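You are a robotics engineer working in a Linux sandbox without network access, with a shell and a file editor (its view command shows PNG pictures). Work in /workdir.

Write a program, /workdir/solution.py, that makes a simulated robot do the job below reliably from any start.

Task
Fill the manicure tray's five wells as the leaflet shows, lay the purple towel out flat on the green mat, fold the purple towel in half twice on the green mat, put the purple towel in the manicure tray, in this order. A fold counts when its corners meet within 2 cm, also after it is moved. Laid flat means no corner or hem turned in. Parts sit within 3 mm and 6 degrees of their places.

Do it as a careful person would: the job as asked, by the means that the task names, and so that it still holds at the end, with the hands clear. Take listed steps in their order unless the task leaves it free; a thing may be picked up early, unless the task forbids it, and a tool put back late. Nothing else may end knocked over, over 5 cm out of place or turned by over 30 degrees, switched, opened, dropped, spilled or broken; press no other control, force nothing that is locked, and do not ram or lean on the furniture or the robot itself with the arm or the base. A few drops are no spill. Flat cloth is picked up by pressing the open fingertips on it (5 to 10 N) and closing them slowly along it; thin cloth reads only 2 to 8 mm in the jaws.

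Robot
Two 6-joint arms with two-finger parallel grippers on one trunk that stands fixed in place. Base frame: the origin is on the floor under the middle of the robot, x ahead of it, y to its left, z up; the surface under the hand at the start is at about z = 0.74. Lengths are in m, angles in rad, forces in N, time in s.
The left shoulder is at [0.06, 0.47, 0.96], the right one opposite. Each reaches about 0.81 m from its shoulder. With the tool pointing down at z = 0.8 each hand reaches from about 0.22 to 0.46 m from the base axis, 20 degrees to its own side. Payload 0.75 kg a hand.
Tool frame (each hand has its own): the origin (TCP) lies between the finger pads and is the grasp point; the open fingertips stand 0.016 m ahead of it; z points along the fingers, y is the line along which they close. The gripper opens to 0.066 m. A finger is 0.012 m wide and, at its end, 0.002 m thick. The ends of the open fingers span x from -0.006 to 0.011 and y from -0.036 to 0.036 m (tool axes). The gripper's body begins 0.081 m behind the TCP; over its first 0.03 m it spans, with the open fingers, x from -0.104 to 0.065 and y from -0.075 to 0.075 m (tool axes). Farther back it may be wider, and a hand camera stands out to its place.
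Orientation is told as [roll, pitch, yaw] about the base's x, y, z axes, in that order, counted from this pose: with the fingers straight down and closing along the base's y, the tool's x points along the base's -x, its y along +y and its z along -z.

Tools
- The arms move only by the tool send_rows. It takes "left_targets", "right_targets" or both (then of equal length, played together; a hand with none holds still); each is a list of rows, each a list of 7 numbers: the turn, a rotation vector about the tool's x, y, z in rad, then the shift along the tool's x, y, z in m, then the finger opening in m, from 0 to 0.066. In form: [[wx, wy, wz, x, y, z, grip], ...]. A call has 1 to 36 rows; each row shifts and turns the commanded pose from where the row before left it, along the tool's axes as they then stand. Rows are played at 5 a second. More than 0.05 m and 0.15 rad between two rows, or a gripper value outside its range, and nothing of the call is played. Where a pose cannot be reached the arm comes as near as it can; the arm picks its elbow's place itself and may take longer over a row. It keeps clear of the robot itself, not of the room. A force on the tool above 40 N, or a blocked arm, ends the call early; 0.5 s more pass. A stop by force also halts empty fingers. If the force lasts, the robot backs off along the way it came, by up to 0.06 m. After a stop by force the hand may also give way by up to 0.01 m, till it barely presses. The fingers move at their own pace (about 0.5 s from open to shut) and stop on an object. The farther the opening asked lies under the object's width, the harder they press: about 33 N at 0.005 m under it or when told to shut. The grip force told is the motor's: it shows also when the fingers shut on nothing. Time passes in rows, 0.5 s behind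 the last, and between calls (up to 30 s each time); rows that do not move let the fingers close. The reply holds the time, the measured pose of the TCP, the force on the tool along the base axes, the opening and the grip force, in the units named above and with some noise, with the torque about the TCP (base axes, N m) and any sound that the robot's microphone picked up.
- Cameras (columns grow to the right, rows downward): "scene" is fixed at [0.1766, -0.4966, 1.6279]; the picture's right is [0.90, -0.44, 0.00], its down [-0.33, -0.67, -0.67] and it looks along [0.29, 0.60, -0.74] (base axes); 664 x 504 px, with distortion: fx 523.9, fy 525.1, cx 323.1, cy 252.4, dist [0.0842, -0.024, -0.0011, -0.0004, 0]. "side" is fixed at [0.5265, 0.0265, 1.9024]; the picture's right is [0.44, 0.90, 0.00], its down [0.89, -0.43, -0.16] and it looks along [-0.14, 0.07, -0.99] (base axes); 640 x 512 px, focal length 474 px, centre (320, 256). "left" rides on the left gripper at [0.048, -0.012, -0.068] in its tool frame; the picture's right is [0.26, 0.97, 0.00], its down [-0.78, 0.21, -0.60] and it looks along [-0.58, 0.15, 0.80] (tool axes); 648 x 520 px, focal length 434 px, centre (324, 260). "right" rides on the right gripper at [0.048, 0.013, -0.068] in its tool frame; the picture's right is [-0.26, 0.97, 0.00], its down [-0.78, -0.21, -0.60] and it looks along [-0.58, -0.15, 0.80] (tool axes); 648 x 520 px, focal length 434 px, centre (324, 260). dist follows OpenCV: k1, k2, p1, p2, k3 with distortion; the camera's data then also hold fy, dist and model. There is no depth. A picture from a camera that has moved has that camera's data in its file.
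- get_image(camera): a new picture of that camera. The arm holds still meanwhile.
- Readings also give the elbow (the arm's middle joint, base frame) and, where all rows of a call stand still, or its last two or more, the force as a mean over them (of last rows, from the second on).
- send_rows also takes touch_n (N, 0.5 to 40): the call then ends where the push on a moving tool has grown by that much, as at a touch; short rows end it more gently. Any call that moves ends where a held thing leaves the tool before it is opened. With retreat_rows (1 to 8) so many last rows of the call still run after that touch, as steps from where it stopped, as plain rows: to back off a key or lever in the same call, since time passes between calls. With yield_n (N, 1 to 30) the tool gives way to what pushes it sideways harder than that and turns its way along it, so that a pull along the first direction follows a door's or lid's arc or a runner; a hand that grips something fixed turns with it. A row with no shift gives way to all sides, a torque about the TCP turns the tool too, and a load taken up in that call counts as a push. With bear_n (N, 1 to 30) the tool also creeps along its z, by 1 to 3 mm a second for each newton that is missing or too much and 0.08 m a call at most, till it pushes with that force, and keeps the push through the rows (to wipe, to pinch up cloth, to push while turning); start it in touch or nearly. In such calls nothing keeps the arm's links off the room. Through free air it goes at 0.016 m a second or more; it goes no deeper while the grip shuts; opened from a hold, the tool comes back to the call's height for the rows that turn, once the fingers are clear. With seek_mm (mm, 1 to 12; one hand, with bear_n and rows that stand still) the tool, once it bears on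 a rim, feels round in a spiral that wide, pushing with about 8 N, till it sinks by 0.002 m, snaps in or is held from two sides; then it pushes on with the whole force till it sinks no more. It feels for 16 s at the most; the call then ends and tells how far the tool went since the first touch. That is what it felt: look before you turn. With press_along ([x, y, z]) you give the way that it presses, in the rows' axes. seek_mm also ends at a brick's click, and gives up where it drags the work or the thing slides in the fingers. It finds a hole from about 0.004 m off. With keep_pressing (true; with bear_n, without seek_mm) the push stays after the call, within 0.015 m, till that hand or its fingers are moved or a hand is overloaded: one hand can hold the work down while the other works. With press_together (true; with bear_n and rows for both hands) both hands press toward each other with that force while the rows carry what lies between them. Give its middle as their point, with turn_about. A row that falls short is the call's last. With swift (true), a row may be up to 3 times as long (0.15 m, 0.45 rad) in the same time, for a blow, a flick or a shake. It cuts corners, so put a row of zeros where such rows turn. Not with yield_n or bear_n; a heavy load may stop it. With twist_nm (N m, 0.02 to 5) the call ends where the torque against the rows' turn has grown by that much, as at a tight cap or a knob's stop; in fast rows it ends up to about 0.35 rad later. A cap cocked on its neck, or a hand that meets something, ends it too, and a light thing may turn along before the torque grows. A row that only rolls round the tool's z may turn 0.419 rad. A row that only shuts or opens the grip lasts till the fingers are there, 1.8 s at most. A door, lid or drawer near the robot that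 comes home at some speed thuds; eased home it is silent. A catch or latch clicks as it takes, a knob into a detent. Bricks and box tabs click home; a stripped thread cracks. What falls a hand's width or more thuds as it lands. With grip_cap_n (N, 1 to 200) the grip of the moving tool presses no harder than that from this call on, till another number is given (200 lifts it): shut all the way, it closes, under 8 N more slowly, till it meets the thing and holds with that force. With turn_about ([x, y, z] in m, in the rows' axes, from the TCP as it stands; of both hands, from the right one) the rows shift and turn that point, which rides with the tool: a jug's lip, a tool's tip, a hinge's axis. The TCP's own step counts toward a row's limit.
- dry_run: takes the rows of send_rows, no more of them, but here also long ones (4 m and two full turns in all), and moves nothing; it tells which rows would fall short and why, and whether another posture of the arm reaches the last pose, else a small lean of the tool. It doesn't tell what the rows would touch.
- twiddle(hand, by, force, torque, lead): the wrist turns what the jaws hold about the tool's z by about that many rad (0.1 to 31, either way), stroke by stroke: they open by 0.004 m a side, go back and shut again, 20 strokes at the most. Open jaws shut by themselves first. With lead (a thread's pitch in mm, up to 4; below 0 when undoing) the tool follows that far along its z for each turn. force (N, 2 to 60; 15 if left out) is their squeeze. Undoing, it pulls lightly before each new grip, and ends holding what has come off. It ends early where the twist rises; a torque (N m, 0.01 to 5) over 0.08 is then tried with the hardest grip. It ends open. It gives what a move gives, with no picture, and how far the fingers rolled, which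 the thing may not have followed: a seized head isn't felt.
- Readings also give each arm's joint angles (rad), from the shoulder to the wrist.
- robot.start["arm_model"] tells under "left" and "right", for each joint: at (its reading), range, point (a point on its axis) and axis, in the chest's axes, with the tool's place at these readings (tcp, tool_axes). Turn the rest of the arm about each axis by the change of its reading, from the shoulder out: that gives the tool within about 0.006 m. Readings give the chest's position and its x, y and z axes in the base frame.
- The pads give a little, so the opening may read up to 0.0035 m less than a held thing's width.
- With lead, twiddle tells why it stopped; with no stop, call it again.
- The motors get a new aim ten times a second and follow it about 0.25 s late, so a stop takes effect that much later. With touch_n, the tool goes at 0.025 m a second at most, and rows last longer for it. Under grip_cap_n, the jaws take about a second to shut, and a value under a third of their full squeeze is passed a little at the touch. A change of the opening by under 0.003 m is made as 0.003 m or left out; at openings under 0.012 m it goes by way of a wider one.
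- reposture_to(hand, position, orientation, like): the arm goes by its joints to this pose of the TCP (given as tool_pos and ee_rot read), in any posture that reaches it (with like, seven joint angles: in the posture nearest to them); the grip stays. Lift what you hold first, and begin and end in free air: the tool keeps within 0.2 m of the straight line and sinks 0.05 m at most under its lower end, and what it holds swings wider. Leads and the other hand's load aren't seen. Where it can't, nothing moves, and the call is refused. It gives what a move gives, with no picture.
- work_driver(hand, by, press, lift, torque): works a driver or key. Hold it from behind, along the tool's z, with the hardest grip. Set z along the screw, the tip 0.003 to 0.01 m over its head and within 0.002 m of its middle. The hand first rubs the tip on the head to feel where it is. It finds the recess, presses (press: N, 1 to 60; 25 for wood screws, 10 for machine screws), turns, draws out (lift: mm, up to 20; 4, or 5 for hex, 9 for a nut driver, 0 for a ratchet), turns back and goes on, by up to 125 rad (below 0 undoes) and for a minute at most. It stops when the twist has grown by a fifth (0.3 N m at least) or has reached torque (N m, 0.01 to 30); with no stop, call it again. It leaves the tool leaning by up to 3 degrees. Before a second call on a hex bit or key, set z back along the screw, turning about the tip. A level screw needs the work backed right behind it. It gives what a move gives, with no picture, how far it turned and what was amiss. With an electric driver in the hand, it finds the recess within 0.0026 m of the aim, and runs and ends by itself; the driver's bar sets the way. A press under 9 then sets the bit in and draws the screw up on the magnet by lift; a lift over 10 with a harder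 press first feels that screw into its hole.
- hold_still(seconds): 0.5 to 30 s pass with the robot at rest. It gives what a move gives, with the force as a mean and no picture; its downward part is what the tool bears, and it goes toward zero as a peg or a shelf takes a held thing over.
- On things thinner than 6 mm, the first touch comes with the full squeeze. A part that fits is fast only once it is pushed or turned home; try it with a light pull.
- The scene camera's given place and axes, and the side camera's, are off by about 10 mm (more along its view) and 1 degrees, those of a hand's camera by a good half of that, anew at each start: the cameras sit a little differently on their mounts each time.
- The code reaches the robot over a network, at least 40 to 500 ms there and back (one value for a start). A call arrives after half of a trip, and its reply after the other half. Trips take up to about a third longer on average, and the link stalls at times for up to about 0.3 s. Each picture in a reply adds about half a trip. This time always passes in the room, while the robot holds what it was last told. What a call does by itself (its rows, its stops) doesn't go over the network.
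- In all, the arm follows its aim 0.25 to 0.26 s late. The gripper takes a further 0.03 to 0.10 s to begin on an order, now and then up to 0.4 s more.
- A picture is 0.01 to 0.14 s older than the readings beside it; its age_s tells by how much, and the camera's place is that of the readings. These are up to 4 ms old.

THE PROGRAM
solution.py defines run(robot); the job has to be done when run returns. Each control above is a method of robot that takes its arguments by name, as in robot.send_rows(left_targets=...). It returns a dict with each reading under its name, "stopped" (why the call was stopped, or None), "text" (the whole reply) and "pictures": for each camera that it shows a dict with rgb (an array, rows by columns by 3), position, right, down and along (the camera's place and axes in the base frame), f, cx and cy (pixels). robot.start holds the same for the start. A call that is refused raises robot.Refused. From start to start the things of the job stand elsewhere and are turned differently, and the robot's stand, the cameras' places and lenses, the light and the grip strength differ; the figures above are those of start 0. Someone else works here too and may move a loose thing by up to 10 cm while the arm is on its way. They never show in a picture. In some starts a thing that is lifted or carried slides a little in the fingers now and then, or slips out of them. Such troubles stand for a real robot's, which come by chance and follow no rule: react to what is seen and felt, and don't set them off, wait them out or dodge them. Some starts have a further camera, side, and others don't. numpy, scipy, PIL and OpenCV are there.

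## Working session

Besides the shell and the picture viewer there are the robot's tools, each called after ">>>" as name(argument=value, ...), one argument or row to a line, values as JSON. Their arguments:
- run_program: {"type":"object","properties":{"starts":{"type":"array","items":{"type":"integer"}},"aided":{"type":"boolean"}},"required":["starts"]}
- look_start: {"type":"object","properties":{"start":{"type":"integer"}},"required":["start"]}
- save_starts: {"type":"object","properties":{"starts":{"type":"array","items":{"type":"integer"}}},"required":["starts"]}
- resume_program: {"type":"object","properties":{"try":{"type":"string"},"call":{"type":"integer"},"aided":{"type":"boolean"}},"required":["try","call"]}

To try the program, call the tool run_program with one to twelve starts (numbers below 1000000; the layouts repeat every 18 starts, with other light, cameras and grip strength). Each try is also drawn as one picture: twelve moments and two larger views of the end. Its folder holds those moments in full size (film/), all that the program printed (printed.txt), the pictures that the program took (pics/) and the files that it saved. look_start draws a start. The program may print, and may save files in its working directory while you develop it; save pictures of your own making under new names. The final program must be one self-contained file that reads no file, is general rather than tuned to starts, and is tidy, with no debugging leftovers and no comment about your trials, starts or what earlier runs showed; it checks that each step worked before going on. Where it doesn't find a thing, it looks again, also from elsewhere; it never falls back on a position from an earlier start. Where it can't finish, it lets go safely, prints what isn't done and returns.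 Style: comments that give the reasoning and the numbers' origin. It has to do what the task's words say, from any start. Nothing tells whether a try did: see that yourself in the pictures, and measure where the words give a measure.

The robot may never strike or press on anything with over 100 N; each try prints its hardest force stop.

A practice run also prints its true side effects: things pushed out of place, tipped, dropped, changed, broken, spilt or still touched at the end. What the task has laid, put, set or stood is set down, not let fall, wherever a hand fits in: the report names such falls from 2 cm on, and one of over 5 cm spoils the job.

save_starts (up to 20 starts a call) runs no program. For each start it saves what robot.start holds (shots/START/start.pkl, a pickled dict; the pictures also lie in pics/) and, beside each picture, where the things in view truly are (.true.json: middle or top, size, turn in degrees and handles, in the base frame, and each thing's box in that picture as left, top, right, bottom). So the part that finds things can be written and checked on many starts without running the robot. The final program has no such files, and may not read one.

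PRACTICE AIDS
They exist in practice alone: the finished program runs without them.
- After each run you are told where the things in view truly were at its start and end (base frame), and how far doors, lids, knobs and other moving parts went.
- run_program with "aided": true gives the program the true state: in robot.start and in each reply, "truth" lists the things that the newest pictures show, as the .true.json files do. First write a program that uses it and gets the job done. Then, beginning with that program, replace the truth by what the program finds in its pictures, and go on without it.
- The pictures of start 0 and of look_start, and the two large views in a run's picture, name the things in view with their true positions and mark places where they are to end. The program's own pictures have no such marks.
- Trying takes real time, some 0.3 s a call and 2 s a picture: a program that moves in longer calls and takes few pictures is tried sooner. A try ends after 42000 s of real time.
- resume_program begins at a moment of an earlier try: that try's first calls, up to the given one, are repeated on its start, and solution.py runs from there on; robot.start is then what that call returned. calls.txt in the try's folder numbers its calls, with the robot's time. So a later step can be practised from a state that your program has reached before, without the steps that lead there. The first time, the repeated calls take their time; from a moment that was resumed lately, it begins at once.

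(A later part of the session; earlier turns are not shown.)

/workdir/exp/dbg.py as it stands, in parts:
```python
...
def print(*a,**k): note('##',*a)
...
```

>>> run_program(
  starts=[1016,1017,1018,1019,1020,1021,1022,1023,1024,1025,1026,1027],
)

```text
start 1016: the program ran to its end; ended at 1212 s after 710 calls; force stops 0; side effects: none; picture: runs/109_start1016/film.png
truly, at the start (base frame, m): manicure tray middle [0.641, 0.512, 0.751], turned 1.0 degrees; red polish bottle middle [0.309, 0.426, 0.775], turned -141.0 degrees; remover bottle middle [0.4, 0.485, 0.789], turned 57.0 degrees; cuticle cream jar middle [0.356, 0.607, 0.76], turned -96.0 degrees; pink polish bottle middle [0.438, -0.35, 0.775], turned -33.0 degrees; nail buffer block middle [0.412, -0.275, 0.785], turned 165.0 degrees; purple towel middle [0.606, -0.237, 0.762], its own corners [[0.493, -0.161, 0.743], [0.558, -0.281, 0.743], [0.679, -0.343, 0.743], [0.673, -0.09, 0.748]], 29% lying open; green mat top [0.511, 0.12, 0.743], turned 90.0 degrees; manicure tray top [0.61, 0.511, 0.746], turned 91.0 degrees
truly, at the end (base frame, m): manicure tray middle [0.641, 0.512, 0.751], turned 1.0 degrees; red polish bottle middle [0.744, 0.458, 0.783], turned -86.0 degrees; remover bottle middle [0.742, 0.614, 0.797], turned -92.0 degrees; cuticle cream jar middle [0.743, 0.511, 0.768], turned 129.0 degrees; pink polish bottle middle [0.746, 0.411, 0.783], turned -91.0 degrees; nail buffer block middle [0.743, 0.564, 0.793], turned 91.0 degrees; purple towel middle [0.61, 0.526, 0.759], its own corners [[0.553, 0.426, 0.749], [0.541, 0.424, 0.754], [0.536, 0.43, 0.769], [0.55, 0.438, 0.749]], 26% lying open; green mat top [0.511, 0.12, 0.743], turned 90.0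 degrees; manicure tray top [0.609, 0.511, 0.746], turned 91.0 degrees; purple round bead middle [0.456, -0.54, 0.753], turned -90.0 degrees; white round bead middle [0.506, -0.49, 0.753], turned -90.0 degrees; black round bead middle [0.506, -0.54, 0.753], turned -90.0 degrees; gold flat bead middle [0.556, -0.49, 0.75], turned -90.0 degrees; red round bead middle [0.556, -0.54, 0.753], turned -90.0 degrees; charm pin middle [0.526, -0.64, 0.813], turned -90.0 degrees
towel: its corners lie 21 mm apart on the mat
Done: the wells are filled, and the towel lies folded in the tray.

start 1017: the program ran to its end; ended at 503 s after 285 calls; force stops 0; side effects: none; picture: runs/109_start1017/film.png
truly, at the start (base frame, m): manicure tray middle [0.643, 0.477, 0.751], turned 88.0 degrees; red polish bottle middle [0.306, 0.2, 0.775], turned 3.0 degrees; remover bottle middle [0.329, 0.36, 0.789], turned 120.0 degrees; cuticle cream jar middle [0.427, 0.437, 0.76], turned -6.0 degrees; pink polish bottle middle [0.309, -0.164, 0.775], turned -20.0 degrees; nail buffer block middle [0.462, -0.227, 0.785], turned 54.0 degrees; purple towel middle [0.57, -0.345, 0.762], its own corners [[0.508, -0.251, 0.743], [0.527, -0.393, 0.743], [0.651, -0.447, 0.743], [0.59, -0.194, 0.743]], 29% lying open; green mat top [0.511, 0.07, 0.743], turned 90.0 degrees; manicure tray top [0.642, 0.446, 0.746], turned 178.0 degrees
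truly, at the end (base frame, m): manicure tray middle [0.64, 0.475, 0.751], turned 89.0 degrees; red polish bottle middle [0.697, 0.577, 0.783], turned -4.0 degrees; remover bottle middle [0.542, 0.58, 0.797], turned 0.0 degrees; cuticle cream jar middle [0.646, 0.579, 0.768], turned -112.0 degrees; pink polish bottle middle [0.745, 0.576, 0.783], turned -4.0 degrees; nail buffer block middle [0.592, 0.579, 0.793], turned 177.0 degrees; purple towel middle [0.57, -0.345, 0.762], its own corners [[0.508, -0.251, 0.743], [0.527, -0.393, 0.743], [0.651, -0.447, 0.743], [0.59, -0.194, 0.743]], 29% lying open; green mat top [0.511, 0.07, 0.743], turned 90.0 degrees; manicure tray top [0.639, 0.444, 0.746], turned 179.0 degrees; white round bead middle [0.506, -0.54, 0.753], turned -90.0 degrees; purple round bead middle [0.456, -0.59, 0.753], turned -90.0 degrees; black round bead middle [0.506, -0.59, 0.753], turned -90.0 degrees; gold flat bead middle [0.556, -0.54, 0.75], turned -90.0 degrees; red round bead middle [0.556, -0.59, 0.753], turned -90.0 degrees; charm pin middle [0.526, -0.69, 0.813], turned -90.0 degrees
Not done: filling the wells, and laying out, folding and putting away the towel (no hand gets to the well of the cream jar).

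start 1018: the program ran to its end; ended at 2193 s after 1197 calls; force stops 0; side effects: none; picture: runs/109_start1018/film.png
truly, at the start (base frame, m): manicure tray middle [0.6, 0.519, 0.751], turned 5.0 degrees; red polish bottle middle [0.412, 0.5, 0.775], turned 143.0 degrees; remover bottle middle [0.304, 0.271, 0.789], turned -26.0 degrees; cuticle cream jar middle [0.31, 0.53, 0.76], turned 15.0 degrees; pink polish bottle middle [0.368, -0.295, 0.775], turned 165.0 degrees; nail buffer block middle [0.364, -0.205, 0.785], turned 46.0 degrees; purple towel middle [0.604, -0.246, 0.763], its own corners [[0.526, -0.167, 0.743], [0.577, -0.291, 0.742], [0.704, -0.331, 0.743], [0.603, -0.185, 0.773]], 26% lying open; green mat top [0.511, 0.12, 0.743], turned 90.0 degrees; manicure tray top [0.568, 0.517, 0.746], turned 95.0 degrees
truly, at the end (base frame, m): manicure tray middle [0.596, 0.518, 0.751], turned 5.0 degrees; red polish bottle middle [0.704, 0.471, 0.783], turned -84.0 degrees; remover bottle middle [0.69, 0.627, 0.797], turned -85.0 degrees; cuticle cream jar middle [0.7, 0.525, 0.768], turned -129.0 degrees; pink polish bottle middle [0.709, 0.425, 0.783], turned -85.0 degrees; nail buffer block middle [0.694, 0.577, 0.793], turned 6.0 degrees; purple towel middle [0.564, 0.532, 0.758], its own corners [[0.511, 0.424, 0.751], [0.51, 0.427, 0.76], [0.502, 0.431, 0.769], [0.501, 0.435, 0.749]], 26% lying open; green mat top [0.511, 0.12, 0.743], turned 90.0 degrees; manicure tray top [0.565, 0.515, 0.746], turned 95.0 degrees; purple round bead middle [0.456, -0.54, 0.753], turned -90.0 degrees; white round bead middle [0.506, -0.49, 0.753], turned -90.0 degrees; black round bead middle [0.506, -0.54, 0.753], turned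 -90.0 degrees; gold flat bead middle [0.556, -0.49, 0.75], turned -90.0 degrees; red round bead middle [0.556, -0.54, 0.753], turned -90.0 degrees; charm pin middle [0.526, -0.64, 0.813], turned -90.0 degrees
towel: its bottom corner is hidden
towel: its corners lie 26 mm apart on the mat
towel: its bottom corner is hidden
Done: the wells are filled, and the towel lies folded in the tray.

start 1019: the program ran to its end; ended at 3577 s after 1661 calls; force stops 0; side effects: none; picture: runs/109_start1019/film.png
truly, at the start (base frame, m): manicure tray middle [0.605, 0.463, 0.751], turned 6.0 degrees; red polish bottle middle [0.408, 0.365, 0.775], turned 88.0 degrees; remover bottle middle [0.415, 0.482, 0.789], turned -178.0 degrees; cuticle cream jar middle [0.4, 0.588, 0.76], turned 100.0 degrees; pink polish bottle middle [0.386, -0.211, 0.775], turned 156.0 degrees; nail buffer block middle [0.358, -0.132, 0.785], turned 34.0 degrees; purple towel middle [0.635, -0.299, 0.763], its own corners [[0.581, -0.207, 0.743], [0.603, -0.331, 0.742], [0.705, -0.415, 0.743], [0.666, -0.158, 0.748]], 28% lying open; green mat top [0.561, 0.07, 0.743], turned 90.0 degrees; manicure tray top [0.574, 0.46, 0.746], turned 96.0 degrees
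truly, at the end (base frame, m): manicure tray middle [0.603, 0.462, 0.751], turned 6.0 degrees; red polish bottle middle [0.711, 0.418, 0.783], turned -83.0 degrees; remover bottle middle [0.696, 0.572, 0.797], turned -85.0 degrees; cuticle cream jar middle [0.707, 0.47, 0.768], turned 17.0 degrees; pink polish bottle middle [0.717, 0.37, 0.783], turned -84.0 degrees; nail buffer block middle [0.701, 0.522, 0.793], turned 96.0 degrees; purple towel middle [0.569, 0.478, 0.76], its own corners [[0.525, 0.374, 0.749], [0.524, 0.379, 0.771], [0.534, 0.365, 0.757], [0.523, 0.364, 0.75]], 26% lying open; green mat top [0.561, 0.07, 0.743], turned 90.0 degrees; manicure tray top [0.572, 0.459, 0.746], turned 96.0 degrees; purple round bead middle [0.506, -0.59, 0.753], turned -90.0 degrees; black round bead middle [0.556, -0.59, 0.753], turned -90.0 degrees
towel: its corners lie 27 mm apart on the mat
towel: its corners lie 20 mm apart on the mat
towel: its corners lie 21 mm apart in the tray
towel: its corners lie 21 mm apart in the tray
towel: its corners lie 23 mm apart in the tray
towel: its corners lie 28 mm apart in the tray
Done: the wells are filled, and the towel lies folded in the tray.

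start 1020: the program ran to its end; ended at 4666 s after 2464 calls; force stops 0; side effects: none; picture: runs/109_start1020/film.png
truly, at the start (base frame, m): manicure tray middle [0.646, 0.513, 0.751], turned 93.0 degrees; red polish bottle middle [0.311, 0.182, 0.775], turned 43.0 degrees; remover bottle middle [0.306, 0.31, 0.789], turned -173.0 degrees; cuticle cream jar middle [0.45, 0.61, 0.76], turned -67.0 degrees; pink polish bottle middle [0.422, -0.258, 0.775], turned -134.0 degrees; nail buffer block middle [0.37, -0.233, 0.785], turned 5.0 degrees; purple towel middle [0.585, -0.277, 0.766], its own corners [[0.511, -0.2, 0.743], [0.57, -0.327, 0.743], [0.682, -0.361, 0.743], [0.551, -0.203, 0.773]], 20% lying open; green mat top [0.511, 0.12, 0.743], turned 90.0 degrees; manicure tray top [0.648, 0.482, 0.746], turned -177.0 degrees
truly, at the end (base frame, m): manicure tray middle [0.647, 0.513, 0.751], turned 93.0 degrees; red polish bottle middle [0.697, 0.619, 0.783], turned 5.0 degrees; remover bottle middle [0.542, 0.61, 0.797], turned 3.0 degrees; cuticle cream jar middle [0.645, 0.616, 0.768], turned -79.0 degrees; pink polish bottle middle [0.744, 0.621, 0.783], turned 2.0 degrees; nail buffer block middle [0.592, 0.614, 0.793], turned -87.0 degrees; purple towel middle [0.664, 0.487, 0.76], its own corners [[0.56, 0.547, 0.765], [0.577, 0.537, 0.749], [0.563, 0.54, 0.751], [0.553, 0.543, 0.753]], 26% lying open; green mat top [0.511, 0.12, 0.743], turned 90.0 degrees; manicure tray top [0.648, 0.482, 0.746], turned -177.0 degrees; white round bead middle [0.506, -0.49, 0.753], turned -90.0 degrees; purple round bead middle [0.456, -0.54, 0.753], turned -90.0 degrees; black round bead middle [0.506, -0.54, 0.753], turned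 -90.0 degrees; red round bead middle [0.556, -0.54, 0.753], turned -90.0 degrees; charm pin middle [0.526, -0.64, 0.813], turned -90.0 degrees
towel: its corners lie 25 mm apart on the mat
towel: its bottom corner is hidden
towel: its corners lie 27 mm apart on the mat
towel: a move ended early: stopped in row 8 (left hand): the held thing left the tool; the commanded pose is now the measured one
towel: its bottom corner is hidden
towel: its corners lie 23 mm apart on the mat
towel: its corners lie 24 mm apart in the tray
towel: its corners lie 31 mm apart on the mat
towel: its corners lie 19 mm apart on the mat
towel: a move ended early: stopped in row 6 (left hand): the held thing left the tool; the commanded pose is now the measured one
towel: its corners lie 24 mm apart on the mat
Done: the wells are filled, and the towel lies folded in the tray.

start 1021: the program ran to its end; ended at 3581 s after 2086 calls; force stops 1, the hardest at 40 N; side effects: none; picture: runs/109_start1021/film.png
truly, at the start (base frame, m): manicure tray middle [0.521, 0.48, 0.751], turned -82.0 degrees; red polish bottle middle [0.27, 0.36, 0.775], turned 84.0 degrees; remover bottle middle [0.325, 0.566, 0.789], turned 120.0 degrees; cuticle cream jar middle [0.282, 0.464, 0.76], turned 67.0 degrees; pink polish bottle middle [0.278, -0.228, 0.775], turned 115.0 degrees; nail buffer block middle [0.346, -0.292, 0.785], turned 177.0 degrees; purple towel middle [0.545, -0.335, 0.763], its own corners [[0.472, -0.248, 0.743], [0.511, -0.378, 0.742], [0.634, -0.43, 0.743], [0.551, -0.276, 0.775]], 26% lying open; green mat top [0.461, 0.07, 0.743], turned 90.0 degrees
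truly, at the end (base frame, m): manicure tray middle [0.497, 0.487, 0.751], turned -85.0 degrees; red polish bottle middle [0.451, 0.379, 0.783], turned -173.0 degrees; remover bottle middle [0.605, 0.393, 0.797], turned -175.0 degrees; cuticle cream jar middle [0.503, 0.385, 0.768], turned 72.0 degrees; pink polish bottle middle [0.403, 0.376, 0.783], turned -175.0 degrees; nail buffer block middle [0.556, 0.389, 0.793], turned 5.0 degrees; purple towel middle [0.517, 0.522, 0.758], its own corners [[0.414, 0.573, 0.749], [0.42, 0.58, 0.772], [0.407, 0.571, 0.759], [0.407, 0.57, 0.753]], 26% lying open; green mat top [0.461, 0.07, 0.743], turned 90.0 degrees; manicure tray top [0.494, 0.518, 0.746], turned 5.0 degrees; white round bead middle [0.456, -0.54, 0.753], turned -90.0 degrees; purple round bead middle [0.406, -0.59, 0.753], turned -90.0 degrees; gold flat bead middle [0.506, -0.54, 0.75], turned -90.0 degrees; black round bead middle [0.456, -0.59, 0.753], turned -90.0 degrees; red round bead middle [0.506, -0.59, 0.753], turned -90.0 degrees; charm pin middle [0.476, -0.69, 0.813], turned -90.0 degrees
towel: its corners lie 24 mm apart on the mat
towel: its bottom corner is hidden
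towel: a move ended early: stopped in row 6 (left hand): the held thing left the tool; the commanded pose is now the measured one
towel: its corners lie 21 mm apart on the mat
towel: its corners lie 28 mm apart in the tray
towel: its corners lie 20 mm apart on the mat
nail buffer: a move ended early: stopped in row 2 (left hand): the force on the tool passed its limit at 40 N (the readings are from after the stop); the commanded pose is now the measured one
Done: the wells are filled, and the towel lies folded in the tray.

start 1022: the program ran to its end; ended at 2740 s after 1499 calls; force stops 0; side effects: none; picture: runs/109_start1022/film.png
truly, at the start (base frame, m): manicure tray middle [0.622, 0.486, 0.751], turned -1.0 degrees; red polish bottle middle [0.429, 0.402, 0.775], turned -76.0 degrees; remover bottle middle [0.407, 0.501, 0.789], turned -88.0 degrees; cuticle cream jar middle [0.383, 0.57, 0.76], turned 36.0 degrees; pink polish bottle middle [0.448, -0.327, 0.775], turned 31.0 degrees; nail buffer block middle [0.394, -0.244, 0.785], turned 72.0 degrees; purple towel middle [0.644, -0.326, 0.763], its own corners [[0.585, -0.236, 0.751], [0.62, -0.361, 0.742], [0.73, -0.436, 0.743], [0.671, -0.18, 0.743]], 26% lying open; green mat top [0.561, 0.07, 0.743], turned 90.0 degrees; manicure tray top [0.59, 0.486, 0.746], turned 89.0 degrees
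truly, at the end (base frame, m): manicure tray middle [0.62, 0.486, 0.751], turned -1.0 degrees; red polish bottle middle [0.722, 0.428, 0.783], turned -91.0 degrees; remover bottle middle [0.726, 0.583, 0.797], turned -96.0 degrees; cuticle cream jar middle [0.724, 0.48, 0.768], turned -86.0 degrees; pink polish bottle middle [0.72, 0.38, 0.783], turned -91.0 degrees; nail buffer block middle [0.725, 0.533, 0.793], turned -1.0 degrees; purple towel middle [0.586, 0.506, 0.758], its own corners [[0.532, 0.397, 0.75], [0.528, 0.402, 0.76], [0.53, 0.407, 0.773], [0.523, 0.408, 0.749]], 26% lying open; green mat top [0.561, 0.07, 0.743], turned 90.0 degrees; manicure tray top [0.589, 0.487, 0.746], turned 89.0 degrees; white round bead middle [0.556, -0.54, 0.753], turned -90.0 degrees; purple round bead middle [0.506, -0.59, 0.753], turned -90.0 degrees; black round bead middle [0.556, -0.59, 0.753], turned -90.0 degrees; gold flat bead middle [0.606, -0.54, 0.75], turned -90.0 degrees; red round bead middle [0.606, -0.59, 0.753], turned -90.0 degrees
towel: its corners lie 21 mm apart on the mat
towel: its corners lie 20 mm apart in the tray
towel: its corners lie 20 mm apart on the mat
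towel: its corners lie 20 mm apart in the tray
towel: its corners lie 47 mm apart on the mat
Done: the wells are filled, and the towel lies folded in the tray.

start 1023: the program ran to its end; ended at 2220 s after 1076 calls; force stops 0; side effects: none; picture: runs/109_start1023/film.png
truly, at the start (base frame, m): manicure tray middle [0.522, 0.474, 0.751], turned 172.0 degrees; red polish bottle middle [0.322, 0.372, 0.775], turned -60.0 degrees; remover bottle middle [0.291, 0.452, 0.789], turned -9.0 degrees; cuticle cream jar middle [0.322, 0.545, 0.76], turned -109.0 degrees; pink polish bottle middle [0.326, -0.284, 0.775], turned 171.0 degrees; nail buffer block middle [0.392, -0.31, 0.785], turned -172.0 degrees; purple towel middle [0.491, -0.272, 0.761], its own corners [[0.459, -0.168, 0.743], [0.411, -0.281, 0.743], [0.554, -0.377, 0.743], [0.524, -0.224, 0.775]], 28% lying open; green mat top [0.461, 0.07, 0.743], turned 90.0 degrees; manicure tray top [0.553, 0.469, 0.746], turned -98.0 degrees
truly, at the end (base frame, m): manicure tray middle [0.514, 0.472, 0.751], turned 170.0 degrees; red polish bottle middle [0.423, 0.545, 0.783], turned 81.0 degrees; remover bottle middle [0.396, 0.391, 0.797], turned 80.0 degrees; cuticle cream jar middle [0.413, 0.494, 0.768], turned 10.0 degrees; pink polish bottle middle [0.431, 0.591, 0.783], turned 80.0 degrees; nail buffer block middle [0.405, 0.44, 0.793], turned -10.0 degrees; purple towel middle [0.544, 0.488, 0.758], its own corners [[0.475, 0.393, 0.752], [0.467, 0.393, 0.763], [0.464, 0.401, 0.768], [0.47, 0.402, 0.749]], 26% lying open; green mat top [0.461, 0.07, 0.743], turned 90.0 degrees; manicure tray top [0.546, 0.467, 0.746], turned -100.0 degrees; white round bead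 middle [0.456, -0.54, 0.753], turned -90.0 degrees; purple round bead middle [0.406, -0.59, 0.753], turned -90.0 degrees; black round bead middle [0.456, -0.59, 0.753], turned -90.0 degrees; red round bead middle [0.506, -0.59, 0.753], turned -90.0 degrees; charm pin middle [0.476, -0.69, 0.813], turned -90.0 degrees
towel: its corners lie 62 mm apart on the mat
towel: its bottom corner is hidden
cream jar: it is no longer where it was
Done: the wells are filled, and the towel lies folded in the tray.

start 1024: the program ran to its end; ended at 1805 s after 943 calls; force stops 1, the hardest at 40 N; side effects: none; picture: runs/109_start1024/film.png
truly, at the start (base frame, m): manicure tray middle [0.585, 0.473, 0.751], turned -15.0 degrees; red polish bottle middle [0.379, 0.5, 0.775], turned -113.0 degrees; remover bottle middle [0.307, 0.198, 0.789], turned 140.0 degrees; cuticle cream jar middle [0.366, 0.579, 0.76], turned -63.0 degrees; pink polish bottle middle [0.342, -0.302, 0.775], turned 91.0 degrees; nail buffer block middle [0.433, -0.309, 0.785], turned -53.0 degrees; purple towel middle [0.59, -0.288, 0.762], its own corners [[0.543, -0.188, 0.743], [0.554, -0.319, 0.742], [0.666, -0.39, 0.743], [0.61, -0.231, 0.778]], 26% lying open; green mat top [0.511, 0.07, 0.743], turned 90.0 degrees; manicure tray top [0.555, 0.481, 0.746], turned 75.0 degrees
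truly, at the end (base frame, m): manicure tray middle [0.584, 0.471, 0.751], turned -14.0 degrees; red polish bottle middle [0.67, 0.392, 0.783], turned -107.0 degrees; remover bottle middle [0.707, 0.543, 0.797], turned -103.0 degrees; cuticle cream jar middle [0.684, 0.443, 0.768], turned -168.0 degrees; pink polish bottle middle [0.658, 0.345, 0.783], turned -103.0 degrees; nail buffer block middle [0.696, 0.494, 0.793], turned -102.0 degrees; purple towel middle [0.556, 0.495, 0.758], its own corners [[0.466, 0.427, 0.769], [0.472, 0.419, 0.749], [0.47, 0.41, 0.753], [0.462, 0.415, 0.759]], 27% lying open; green mat top [0.511, 0.07, 0.743], turned 90.0 degrees; manicure tray top [0.553, 0.478, 0.746], turned 76.0 degrees; white round bead middle [0.506, -0.54, 0.753], turned -90.0 degrees; purple round bead middle [0.456, -0.59, 0.753], turned -90.0 degrees; black round bead middle [0.506, -0.59, 0.753], turned -90.0 degrees; gold flat bead middle [0.556, -0.54, 0.75], turned -90.0 degrees; red round bead middle [0.556, -0.59, 0.753], turned -90.0 degrees; charm pin middle [0.526, -0.69, 0.813], turned -90.0 degrees
towel: a move ended early: stopped in row 5 (right hand): the force on the tool passed its limit at 40 N (the readings are from after the stop); the commanded pose is now the measured one
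towel: its corners lie 21 mm apart on the mat
towel: its corners lie 23 mm apart in the tray
Done: the wells are filled, and the towel lies folded in the tray.

start 1025: the program ran to its end; ended at 1008 s after 530 calls; force stops 0; side effects: none; picture: runs/109_start1025/film.png
truly, at the start (base frame, m): manicure tray middle [0.526, 0.468, 0.751], turned 2.0 degrees; red polish bottle middle [0.261, 0.183, 0.775], turned 16.0 degrees; remover bottle middle [0.276, 0.395, 0.789], turned 6.0 degrees; cuticle cream jar middle [0.335, 0.494, 0.76], turned -112.0 degrees; pink polish bottle middle [0.328, -0.236, 0.775], turned -59.0 degrees; nail buffer block middle [0.252, -0.176, 0.785], turned -8.0 degrees; purple towel middle [0.544, -0.262, 0.763], its own corners [[0.491, -0.159, 0.746], [0.502, -0.307, 0.743], [0.608, -0.383, 0.743], [0.601, -0.116, 0.746]], 29% lying open; green mat top [0.461, 0.07, 0.743], turned 90.0 degrees; manicure tray top [0.495, 0.467, 0.746], turned 92.0 degrees
truly, at the end (base frame, m): manicure tray middle [0.526, 0.468, 0.751], turned 2.0 degrees; red polish bottle middle [0.632, 0.416, 0.783], turned -87.0 degrees; remover bottle middle [0.626, 0.572, 0.797], turned -88.0 degrees; cuticle cream jar middle [0.63, 0.469, 0.768], turned 140.0 degrees; pink polish bottle middle [0.633, 0.369, 0.783], turned -88.0 degrees; nail buffer block middle [0.628, 0.521, 0.793], turned 2.0 degrees; purple towel middle [0.494, 0.482, 0.758], its own corners [[0.445, 0.374, 0.749], [0.443, 0.373, 0.758], [0.449, 0.378, 0.771], [0.436, 0.386, 0.753]], 26% lying open; green mat top [0.461, 0.07, 0.743], turned 90.0 degrees; manicure tray top [0.495, 0.467, 0.746], turned 92.0 degrees; white round bead middle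 [0.456, -0.54, 0.753], turned -90.0 degrees; purple round bead middle [0.406, -0.59, 0.753], turned -90.0 degrees; gold flat bead middle [0.506, -0.54, 0.75], turned -90.0 degrees; black round bead middle [0.456, -0.59, 0.753], turned -90.0 degrees; red round bead middle [0.506, -0.59, 0.753], turned -90.0 degrees; charm pin middle [0.476, -0.69, 0.813], turned -90.0 degrees
Done: the wells are filled, and the towel lies folded in the tray.

start 1026: the program ran to its end; ended at 4536 s after 2327 calls; force stops 0; side effects: none; picture: runs/109_start1026/film.png
truly, at the start (base frame, m): manicure tray middle [0.509, 0.556, 0.751], turned 1.0 degrees; red polish bottle middle [0.284, 0.594, 0.775], turned -90.0 degrees; remover bottle middle [0.324, 0.476, 0.789], turned 83.0 degrees; cuticle cream jar middle [0.293, 0.659, 0.76], turned -99.0 degrees; pink polish bottle middle [0.36, -0.203, 0.775], turned -47.0 degrees; nail buffer block middle [0.399, -0.117, 0.785], turned -106.0 degrees; purple towel middle [0.526, -0.167, 0.762], its own corners [[0.409, -0.086, 0.764], [0.471, -0.21, 0.743], [0.602, -0.267, 0.743], [0.54, -0.022, 0.747]], 29% lying open; green mat top [0.461, 0.17, 0.743], turned 90.0 degrees; manicure tray top [0.478, 0.555, 0.746], turned 91.0 degrees
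truly, at the end (base frame, m): manicure tray middle [0.508, 0.556, 0.751], turned 1.0 degrees; red polish bottle middle [0.612, 0.502, 0.783], turned -90.0 degrees; remover bottle middle [0.609, 0.659, 0.797], turned -90.0 degrees; cuticle cream jar middle [0.611, 0.555, 0.768], turned -143.0 degrees; pink polish bottle middle [0.613, 0.455, 0.783], turned -89.0 degrees; nail buffer block middle [0.609, 0.608, 0.793], turned 91.0 degrees; purple towel middle [0.477, 0.574, 0.759], its own corners [[0.423, 0.465, 0.749], [0.418, 0.471, 0.762], [0.422, 0.475, 0.774], [0.417, 0.478, 0.751]], 25% lying open; green mat top [0.461, 0.17, 0.743], turned 90.0 degrees; manicure tray top [0.476, 0.556, 0.746], turned 91.0 degrees; white round bead middle [0.456, -0.44, 0.753], turned -90.0 degrees; purple round bead middle [0.406, -0.49, 0.753], turned -90.0 degrees; black round bead middle [0.456, -0.49, 0.753], turned -90.0 degrees; gold flat bead middle [0.506, -0.44, 0.75], turned -90.0 degrees; red round bead middle [0.506, -0.49, 0.753], turned -90.0 degrees; charm pin middle [0.476, -0.59, 0.813], turned -90.0 degrees
towel: a move ended early: stopped in row 5 (left hand): the held thing left the tool; the commanded pose is now the measured one
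towel: its corners lie 20 mm apart in the tray
towel: a move ended early: stopped in row 25 (left hand): the held thing left the tool; the commanded pose is now the measured one
towel: its bottom corner is hidden
towel: it does not lie neatly folded
towel: its corners lie 31 mm apart on the mat
towel: its corners lie 26 mm apart on the mat
towel: a move ended early: it led out of reach
towel: its bottom corner is hidden
towel: its corners lie 20 mm apart on the mat
towel: a move ended early: stopped in row 6 (left hand): the held thing left the tool; the commanded pose is now the measured one
Done: the wells are filled, and the towel lies folded in the tray.

start 1027: the program ran to its end; ended at 10520 s after 5529 calls; force stops 0; side effects: none; picture: runs/109_start1027/film.png
truly, at the start (base frame, m): manicure tray middle [0.589, 0.523, 0.751], turned -87.0 degrees; red polish bottle middle [0.311, 0.205, 0.775], turned -32.0 degrees; remover bottle middle [0.377, 0.581, 0.789], turned -172.0 degrees; cuticle cream jar middle [0.407, 0.425, 0.76], turned -20.0 degrees; pink polish bottle middle [0.452, -0.171, 0.775], turned -108.0 degrees; nail buffer block middle [0.334, -0.275, 0.785], turned -67.0 degrees; purple towel middle [0.592, -0.272, 0.762], its own corners [[0.569, -0.169, 0.743], [0.538, -0.306, 0.743], [0.638, -0.395, 0.743], [0.665, -0.134, 0.743]], 29% lying open; green mat top [0.511, 0.12, 0.743], turned 90.0 degrees; manicure tray top [0.587, 0.554, 0.746], turned 3.0 degrees
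truly, at the end (base frame, m): manicure tray middle [0.589, 0.523, 0.751], turned -87.0 degrees; red polish bottle middle [0.537, 0.417, 0.783], turned -178.0 degrees; remover bottle middle [0.694, 0.424, 0.797], turned -179.0 degrees; cuticle cream jar middle [0.591, 0.42, 0.768], turned -32.0 degrees; pink polish bottle middle [0.491, 0.415, 0.783], turned -176.0 degrees; nail buffer block middle [0.644, 0.422, 0.793], turned -87.0 degrees; purple towel middle [0.433, 0.24, 0.755], its own corners [[0.364, 0.154, 0.764], [0.377, 0.143, 0.746], [0.368, 0.141, 0.748], [0.371, 0.144, 0.756]], 26% lying open; green mat top [0.511, 0.12, 0.743], turned 90.0 degrees; manicure tray top [0.587, 0.554, 0.746], turned 3.0 degrees; purple round bead middle [0.456, -0.54, 0.753], turned -90.0 degrees; white round bead middle [0.506, -0.49, 0.753], turned -90.0 degrees; black round bead middle [0.506, -0.54, 0.753], turned -90.0 degrees; gold flat bead middle [0.556, -0.49, 0.75], turned -90.0 degrees; red round bead middle [0.556, -0.54, 0.753], turned -90.0 degrees; charm pin middle [0.526, -0.64, 0.813], turned -90.0 degrees
towel: its corners lie 22 mm apart on the mat
towel: its corners lie 21 mm apart on the mat
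towel: it does not lie neatly folded
towel: its corners lie 25 mm apart on the mat
towel: its corners lie 20 mm apart in the tray
towel: the towel is not in the fingers
towel: its corners lie 20 mm apart on the mat
towel: its corners lie 23 mm apart on the mat
towel: a move ended early: stopped in row 5 (left hand): the held thing left the tool; the commanded pose is now the measured one
towel: its corners cannot be made out
towel: its corners lie 30 mm apart on the mat
towel: its corners lie 28 mm apart on the mat
towel: its corners lie 21 mm apart on the mat
towel: its corners lie 26 mm apart on the mat
towel: its corners lie 30 mm apart on the mat
towel: its corners lie 34 mm apart on the mat
towel: its corners lie 25 mm apart on the mat
towel: its corners lie 25 mm apart on the mat
towel: its corners lie 41 mm apart on the mat
towel: a move ended early: stopped in row 5 (right hand): the held thing left the tool; the commanded pose is now the measured one
towel: its corners lie 27 mm apart on the mat
towel: its bottom corner is hidden
towel: its corners lie 26 mm apart on the mat
towel: its corners lie 24 mm apart on the mat
towel: its corners lie 31 mm apart on the mat
towel: its corners cannot be made out
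towel: the towel is not in the fingers
towel: its corners lie 32 mm apart on the mat
towel: a move ended early: stopped in row 6 (left hand): the held thing left the tool; the commanded pose is now the measured one
Not done: laying out, folding and putting away the towel (the towel could not be folded neatly and put in the tray).
```

```bash
cd /workdir && ls runs | grep ^109 | tr '\n' ' '; python3 - <<'EOF'
import numpy as np
from scipy.spatial.distance import pdist
C={1016:[[0.553, 0.426, 0.749], [0.541, 0.424, 0.754], [0.536, 0.43, 0.769], [0.55, 0.438, 0.749]],
1018:[[0.511, 0.424, 0.751], [0.51, 0.427, 0.76], [0.502, 0.431, 0.769], [0.501, 0.435, 0.749]],
1019:[[0.525, 0.374, 0.749], [0.524, 0.379, 0.771], [0.534, 0.365, 0.757], [0.523, 0.364, 0.75]],
1020:[[0.56, 0.547, 0.765], [0.577, 0.537, 0.749], [0.563, 0.54, 0.751], [0.553, 0.543, 0.753]],
1021:[[0.414, 0.573, 0.749], [0.42, 0.58, 0.772], [0.407, 0.571, 0.759], [0.407, 0.57, 0.753]],
1022:[[0.532, 0.397, 0.75], [0.528, 0.402, 0.76], [0.53, 0.407, 0.773], [0.523, 0.408, 0.749]],
1023:[[0.475, 0.393, 0.752], [0.467, 0.393, 0.763], [0.464, 0.401, 0.768], [0.47, 0.402, 0.749]],
1024:[[0.466, 0.427, 0.769], [0.472, 0.419, 0.749], [0.47, 0.41, 0.753], [0.462, 0.415, 0.759]],
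1025:[[0.445, 0.374, 0.749], [0.443, 0.373, 0.758], [0.449, 0.378, 0.771], [0.436, 0.386, 0.753]],
1026:[[0.423, 0.465, 0.749], [0.418, 0.471, 0.762], [0.422, 0.475, 0.774], [0.417, 0.478, 0.751]],
1027:[[0.364, 0.154, 0.764], [0.377, 0.143, 0.746], [0.368, 0.141, 0.748], [0.371, 0.144, 0.756]]}
print()
for k,v in C.items():
    v=np.array(v);print(k,'xy %.1f  3d %.1f'%(1000*pdist(v[:,:2]).max(),1000*pdist(v).max()))
EOF
ls runs/109_start1020; ls runs/109_start1020/pics | wc -l; tail -3 runs/109_start1020/calls.txt; ls runs/109_start1020/pics | tail -4; cat runs/109_start1020/pics/$(ls runs/109_start1020/pics | grep json | tail -1)
```

```text
109_start1016 109_start1017 109_start1018 109_start1019 109_start1020 109_start1021 109_start1022 109_start1023 109_start1024 109_start1025 109_start1026 109_start1027 
1016 xy 17.5  3d 26.6
1018 xy 14.9  3d 21.3
1019 xy 17.2  3d 25.8
1020 xy 24.7  3d 25.4
1021 xy 16.4  3d 25.1
1022 xy 14.2  3d 25.2
1023 xy 13.6  3d 21.0
1024 xy 17.5  3d 23.7
1025 xy 15.3  3d 23.6
1026 xy 14.3  3d 26.9
1027 xy 17.0  3d 24.8
calls.txt
film
film.png
pics
printed.txt
solution.py
1204
2462 4662.1 s send_rows
2463 4662.1 s get_image
2464 4665.7 s send_rows
992_left.json
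992_left.png
993_right.json
993_right.png
{"position": [0.5342, -0.2292, 1.2155], "right": [-0.2728, -0.8627, -0.4257], "down": [-0.9099, 0.0877, 0.4053], "along": [-0.3123, 0.498, -0.809], "f": 433.7, "cx": 324.0, "cy": 260.0, "age_s": 0.032}
```

```bash
cd /workdir && for d in runs/109_*; do echo $d $(date -r $d/printed.txt +%H:%M) $(date -r $d/pics/000_left.png +%H:%M) $(ls $d/pics | wc -l); done; cat src/c_calib.py | sed -n 1,262p
```

```text
runs/109_start1016 16:57 00:00 422
runs/109_start1017 15:57 00:00 210
runs/109_start1018 18:15 00:00 662
runs/109_start1019 19:59 00:00 888
runs/109_start1020 20:59 00:00 1204
runs/109_start1021 19:27 00:00 1140
runs/109_start1022 18:59 00:00 810
runs/109_start1023 17:48 00:00 648
runs/109_start1024 17:43 00:00 530
runs/109_start1025 16:33 00:00 340
runs/109_start1026 20:52 00:00 1108
runs/109_start1027 01:55 00:00 2478


# ======================================================================================
# Calibration: where the hands and the cameras truly are
# ======================================================================================

# The mat and the tray serve as calibration targets. Sizes measured in pictures; the tray's
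# x axis points to its row of wells.
LANDMARKS = {"mat": np.array([0.369, 0.469, 0.0022]), "tray": np.array([0.275, 0.255, 0.0217])}

# Cross sections of a finger in mm (z, x from, x to, y from, y to; y counts outward from the
# jaw's face), fitted to the fingers' outline in the hand cameras.
FINGER = np.array([[16, -1.8, 8.2, 0.1, 1.7], [-24, -14.1, 16.8, 3.2, 18.1], [-33, -18, 27, 4, 23],
                   [-45, -24, 31, 5, 25], [-55, -24, 29, 5, 26], [-81, -22, 22, 5, 26]]) / 1000
FINGER_MIDDLE = 0.003   # the fingertips' middle lies this far along the tool's x

# One standard deviation of each thing that may be wrong with an arm's readings. Together they
# give the few millimetres and 2 to 6 degrees that the data sheet names.
ARM_SPREAD = np.r_[0.015, 0.008, 0.01, 0.05, 0.03, 0.06,      # joint zeros, rad
                   1e-4, 0.0007, 0.002, 0.006, 0.01, 0.02,    # sag, rad per N m
                   [0.004] * 6,                               # gear ratios
                   [0.008] * 3, [0.002] * 3,                  # turn and place of the hand on the wrist
                   [0.005] * 3]                               # place of the shoulder
FIXED_CAMERA_SPREAD = np.r_[[0.02] * 3, [0.015] * 3]
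PLAY_SPREAD = np.r_[[0.0015] * 3, [0.0004] * 3]               # what no model foresees, per picture
UNKNOWN_PLACE = np.array([0.05, 0.05, 0.2])
EDGE_NOISE = 2.0    # pixels; generous, because neighbouring edge points err together


def finger_corners(sections, width, sign):
    return np.array([[x, sign * (y + width / 2), z] for z, x0, x1, y0, y1 in sections
                     for x in (x0, x1) for y in (y0, y1)])


def fit_camera_mount(views, told_mount):
    """The camera's pose in the tool frame, from the outline of the open fingers."""
    # Across pictures the background averages out, while the black fingers stay put.
    bright = np.mean([view.value for view in views], axis=0)
    dark = bright[:406] < 0.55 * np.median(bright[:100])   # farther down the fingers' flanks are not straight
    hulls = [hull_mask(dark.shape, np.argwhere(finger)[:, ::-1]) for finger in blobs(dark, 3000)[:2]]   # they are hollow
    points, normals = (np.vstack(part) for part in zip(*[outlines(hull)[0] for hull in hulls]))
    steps = np.arange(-4.0, 4.01, 0.5)
    profile = sample(bright, points[:, None] + steps[:, None] * normals[:, None])
    rise = profile[:, -1:] - profile[:, :1]
    inside = np.clip((profile[:, -1:] - profile) / (np.abs(rise) + 1e-6), 0, 1)
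    points = points + normals * (steps[0] - 0.25 + 0.5 * inside.sum(1))[:, None]
    points = points[views[0].shows(points, 6) & (rise[:, 0] > 0.1) & (points[:, 1] < 400)][::2]
    wedge = [FINGER[0], FINGER[0] + 1.3 * (FINGER[1] - FINGER[0])]   # the straight part that shows

    def gaps(twist):
        return np.min([hull_gap(points, views[0].project(finger_corners(wedge, OPEN, sign), told_mount.nudged(twist)))
                       for sign in (-1, 1)], axis=0) / EDGE_NOISE

    twist, _ = robust_fit(gaps, np.zeros(6), [0.006] * 3 + [0.007] * 3, [40, 30, 20, 10, 5, 3, 2, 1, 1, 0.7])
    return told_mount.nudged(twist)


def gravity_torques(points, axes, tool):
    """Rough weight torque on each joint; the masses need only be in proportion."""
    masses = ((1, 0.8, (points[1] + points[2]) / 2), (2, 0.7, (points[2] + points[3]) / 2),
              (4, 0.3, tool.outer([0, 0, -0.16])), (5, 0.5, tool.outer([-0.015, 0, -0.1])))
    torques = np.zeros(6)
    for last, mass, centre in masses:
        arms = centre - points
        torques[:last + 1] += 9.81 * mass * (axes[:, 1] * arms[:, 0] - axes[:, 0] * arms[:, 1])[:last + 1]
    return torques


def outline_gap(rays, eye, landmark):
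    """Angle by which a camera's rays pass outside a landmark; `eye` is its pose in that one's frame."""
    size = LANDMARKS[landmark]
    return box_gap(rays @ eye.R.T, eye.p, size * [-0.5, -0.5, 0], size * [0.5, 0.5, 1])


class Calibration:
    """A running least-squares estimate of the arms' errors, the fixed cameras and the landmarks."""

    def __init__(self, start):
        spreads = {name: ARM_SPREAD if name in SHOULDER else FIXED_CAMERA_SPREAD for name in start["pictures"]}
        spreads.update({name: UNKNOWN_PLACE for name in LANDMARKS})
        ends = np.cumsum([len(spread) for spread in spreads.values()])
        self.slot = {name: slice(end - len(spreads[name]), end) for name, end in zip(spreads, ends)}
        self.x = np.zeros(ends[-1])
        self.cov = np.diag(np.concatenate(list(spreads.values())) ** 2)
        self.told_mount = {side: read_pose(start, side).inv() @ View(side, start["pictures"][side]).told
                           for side in SHOULDER}
        self.mount = dict(self.told_mount)

    def frame(self, landmark, x=None):
        place = (self.x if x is None else x)[self.slot[landmark]]
        return Pose(at_height(place, TABLE_Z), turn_z(place[2]))

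    def put(self, landmark, place):
        """Start a landmark afresh from a rough (x, y, yaw)."""
        self.x[self.slot[landmark]] = place
        self.loosen(landmark, UNKNOWN_PLACE)

    def loosen(self, name, spread):
        self.cov[self.slot[name], self.slot[name]] += np.diag(np.square(spread))

    def true_tool(self, side, read, joints, x=None):
        """Where the tool is, given where it is read."""
        e = (self.x if x is None else x)[self.slot[side]]
        points, axes, plain = joint_frames(side, joints)
        bent = joints + e[:6] + e[6:12] * gravity_torques(points, axes, plain) + e[12:18] * joints
        tool = joint_frames(side, bent)[2] @ plain.inv() @ read @ Pose(e[21:24], turn(e[18:21]))
        return tool.shifted(e[24:27])

    def reading_for(self, side, tool):
        """The inverse of true_tool."""
        read = tool
        for _ in range(3):
            read = read @ self.true_tool(side, read, joints_for(side, read)).inv() @ tool
        return read

    def camera_pose(self, view, x=None):
        name = view.camera
        if name not in SHOULDER:
            return view.told.nudged((self.x if x is None else x)[self.slot[name]])
        return self.true_tool(name, view.told @ self.told_mount[name].inv(), view.joints, x) @ self.mount[name]

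    def _slopes(self, view):
        """The camera's twist for a unit change of each unknown."""
        slopes = np.zeros((len(self.x), 6))
        if view.camera not in SHOULDER:
            slopes[self.slot[view.camera]] = np.eye(6)
            return slopes
        points, axes, tool = joint_frames(view.camera, view.joints)
        by_joint = np.c_[axes, np.cross(axes, view.pose.p - points)]
        still = np.zeros((3, 3))
        slopes[self.slot[view.camera]] = np.vstack([
            by_joint, by_joint * gravity_torques(points, axes, tool)[:, None], by_joint * view.joints[:, None],
            np.c_[tool.R.T, np.cross(tool.R.T, view.pose.p - tool.p)], np.c_[still, tool.R.T], np.c_[still, np.eye(3)]])
        return slopes

    def gaps(self, view, landmark, pose=None, x=None):
        """Pixels by which a view's edge points miss a landmark's outline."""
        eye = self.frame(landmark, x).inv() @ (pose or view.pose)
        return view.f * outline_gap(view.marks[landmark], eye, landmark)

    def adjust(self, views, scales, learn=True):
        """Fit all unknowns to the views' landmark edges; `scales` as in robust_fit.

        Each view also gets a little play of its own, which is eliminated before each solve.
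        With `learn` the result becomes the prior for later views.
        """
        x, prior = self.x.copy(), np.linalg.inv(self.cov)
        play = np.zeros((len(views), 6))
        for scale in scales:
            normal, pull, own = prior.copy(), prior @ (self.x - x), []
            for view, twist in zip(views, play):
                view.pose = self.camera_pose(view, x).nudged(twist)
                slopes = self._slopes(view)
                own_normal, own_pull, link = np.diag(PLAY_SPREAD ** -2), -twist / PLAY_SPREAD ** 2, 0 * slopes
                for landmark in view.marks:
                    gaps = self.gaps(view, landmark, x=x)
                    rates = np.array([self.gaps(view, landmark, view.pose.nudged(step), x) - gaps
                                      for step in np.eye(6) * 1e-5]) / 1e-5
                    weighted = rates / (EDGE_NOISE * (1 + (gaps / scale) ** 2)) ** 2
                    square, miss = weighted @ rates.T, weighted @ gaps
                    both = slopes.copy()   # moving the landmark is the same as moving the camera back
                    both[self.slot[landmark]] = -np.array([
                        [0, 0, 0, 1, 0, 0], [0, 0, 0, 0, 1, 0],
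                        [*UP, *np.cross(UP, view.pose.p - self.frame(landmark, x).p)]])
                    normal += both @ square @ both.T
                    pull -= both @ miss
                    own_normal, own_pull, link = own_normal + square, own_pull - miss, link + both @ square
                own_cov = np.linalg.inv(own_normal)
                normal -= link @ own_cov @ link.T
                pull -= link @ own_cov @ own_pull
                own.append((own_cov, own_pull, link))
            step = np.linalg.solve(normal, pull)
            x += step
            play += [own_cov @ (own_pull - link.T @ step) for own_cov, own_pull, link in own]
        for view, twist in zip(views, play):
            view.pose = self.camera_pose(view, x).nudged(twist)
        if learn:
            self.x, self.cov = x, np.linalg.inv(normal)
        return x


def read_pose(reply, side):
    return Pose(reply[side + "_tool_pos"], Rotation.from_euler("xyz", reply[side + "_ee_rot"]).as_matrix() @ DOWN_POSE)


def read_joints(reply, side):
    return np.delete(reply[side + "_joint angles"], 2)   # the third of the seven is a dummy


def bare_table(view):
    return (view.sat < 0.19) & (view.value > 0.25)


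def mark_landmark(view, landmark, frame, slack, clutter=False):
    """Note in the view the rays along the outline of a landmark that lies within `slack` of `frame`.

    `clutter` masks the things whose own outlines must not be taken for it.
    """
    size = LANDMARKS[landmark]
    mask = np.zeros(view.shape, bool)
    for patch in blobs(view.paint("green" if landmark == "mat" else "wood") & ~view.hidden, 200):
        spots = frame.inner(view.on_level(np.argwhere(patch)[::15, ::-1], TABLE_Z + size[2] / 2))
        if np.mean(np.all(np.abs(spots[:, :2]) < size[:2] / 2 + slack, axis=1)) > 0.6:
            mask |= patch
    ground = bare_table(view) if landmark == "mat" else bare_table(view) | view.paint("green")
    points = view.edge_points(mask, ground & np.logical_not(clutter))
    view.marks.pop(landmark, None)
    if len(points) >= 20:
        view.marks[landmark] = view.rays(points)


def tray_votes(view, frame, clutter):
    """For pixels 4 to 20 mm inside and outside the tray's expected outline, whether they bear it out."""
    pixels = np.argwhere(~(view.hidden | clutter)[::5, ::5]) * 5
    rows, columns = pixels.T
    spots = view.on_level(pixels[:, ::-1], TABLE_Z)
    gaps = outline_gap(view.rays(pixels[:, ::-1]), frame.inv() @ view.pose, "tray") * norm(spots - view.pose.p)
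    wood, ground = view.paint("wood")[rows, columns], (bare_table(view) | view.paint("green"))[rows, columns]
    telling = (np.abs(np.abs(gaps) - 0.012) < 0.008) & (wood | ground) & (norm(spots - frame.p) < 0.3)
    return (wood == (gaps < 0))[telling]


class Grid:
    """A map of part of the table, seen from above; rows run along x, columns along y."""

    def __init__(self, low, high, cell):
        self.low, self.cell = np.asarray(low, float)[:2], cell
        self.xy = np.stack(np.meshgrid(np.arange(low[0], high[0], cell), np.arange(low[1], high[1], cell),
                                       indexing="ij"), axis=-1)
        self.shape = self.xy.shape[:2]

    def cells(self, xy):
        """(column, row) of points, as `sample` and OpenCV take them."""
        return ((np.asarray(xy)[..., :2] - self.low) / self.cell)[..., ::-1]

    def points(self, cells):
        return np.asarray(cells)[..., ::-1] * self.cell + self.low


WORK_AREA = ((0.12, -0.75), (0.92, 0.9))   # all of the table that either arm can reach


def search_landmark(views, landmark):
    """Rough (x, y, yaw) of the mat or the tray anywhere in the work area, or None."""
    size, grid = LANDMARKS[landmark], Grid(*WORK_AREA, 0.005)
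    votes, seen = np.zeros(grid.shape), np.zeros(grid.shape)
    for view in views:
        pixels = view.project(at_height(grid.xy, TABLE_Z + size[2] * 0.7))
        vote = view.paint("green" if landmark == "mat" else "wood").astype(float) - bare_table(view)
        vote = sample(vote, pixels) * view.shows(pixels)
        votes, seen = votes + vote, seen + np.abs(vote)
    votes = (votes / np.maximum(seen, 1)).astype(np.float32)
    offsets = Grid((-0.35, -0.35), (0.3525, 0.3525), grid.cell).xy
    best = (0.45, None)   # a clear view of the real thing scores near 1
    for yaw in np.radians(np.arange(-90, 90, 3)):
        beyond = (np.abs(offsets @ turn_z(yaw)[:2, :2]) - size[:2] / 2).max(axis=-1)
        inside, rim = beyond < 0, (beyond >= 0) & (beyond < 0.025)
        score = cv2.filter2D(votes, -1, (0.7 * inside / inside.sum() - 0.3 * rim / rim.sum()).astype(np.float32),
                             borderType=cv2.BORDER_CONSTANT)
        if score.max() > best[0]:
            best = (score.max(), np.r_[grid.xy.reshape(-1, 2)[score.argmax()], yaw])
    return best[1]
```

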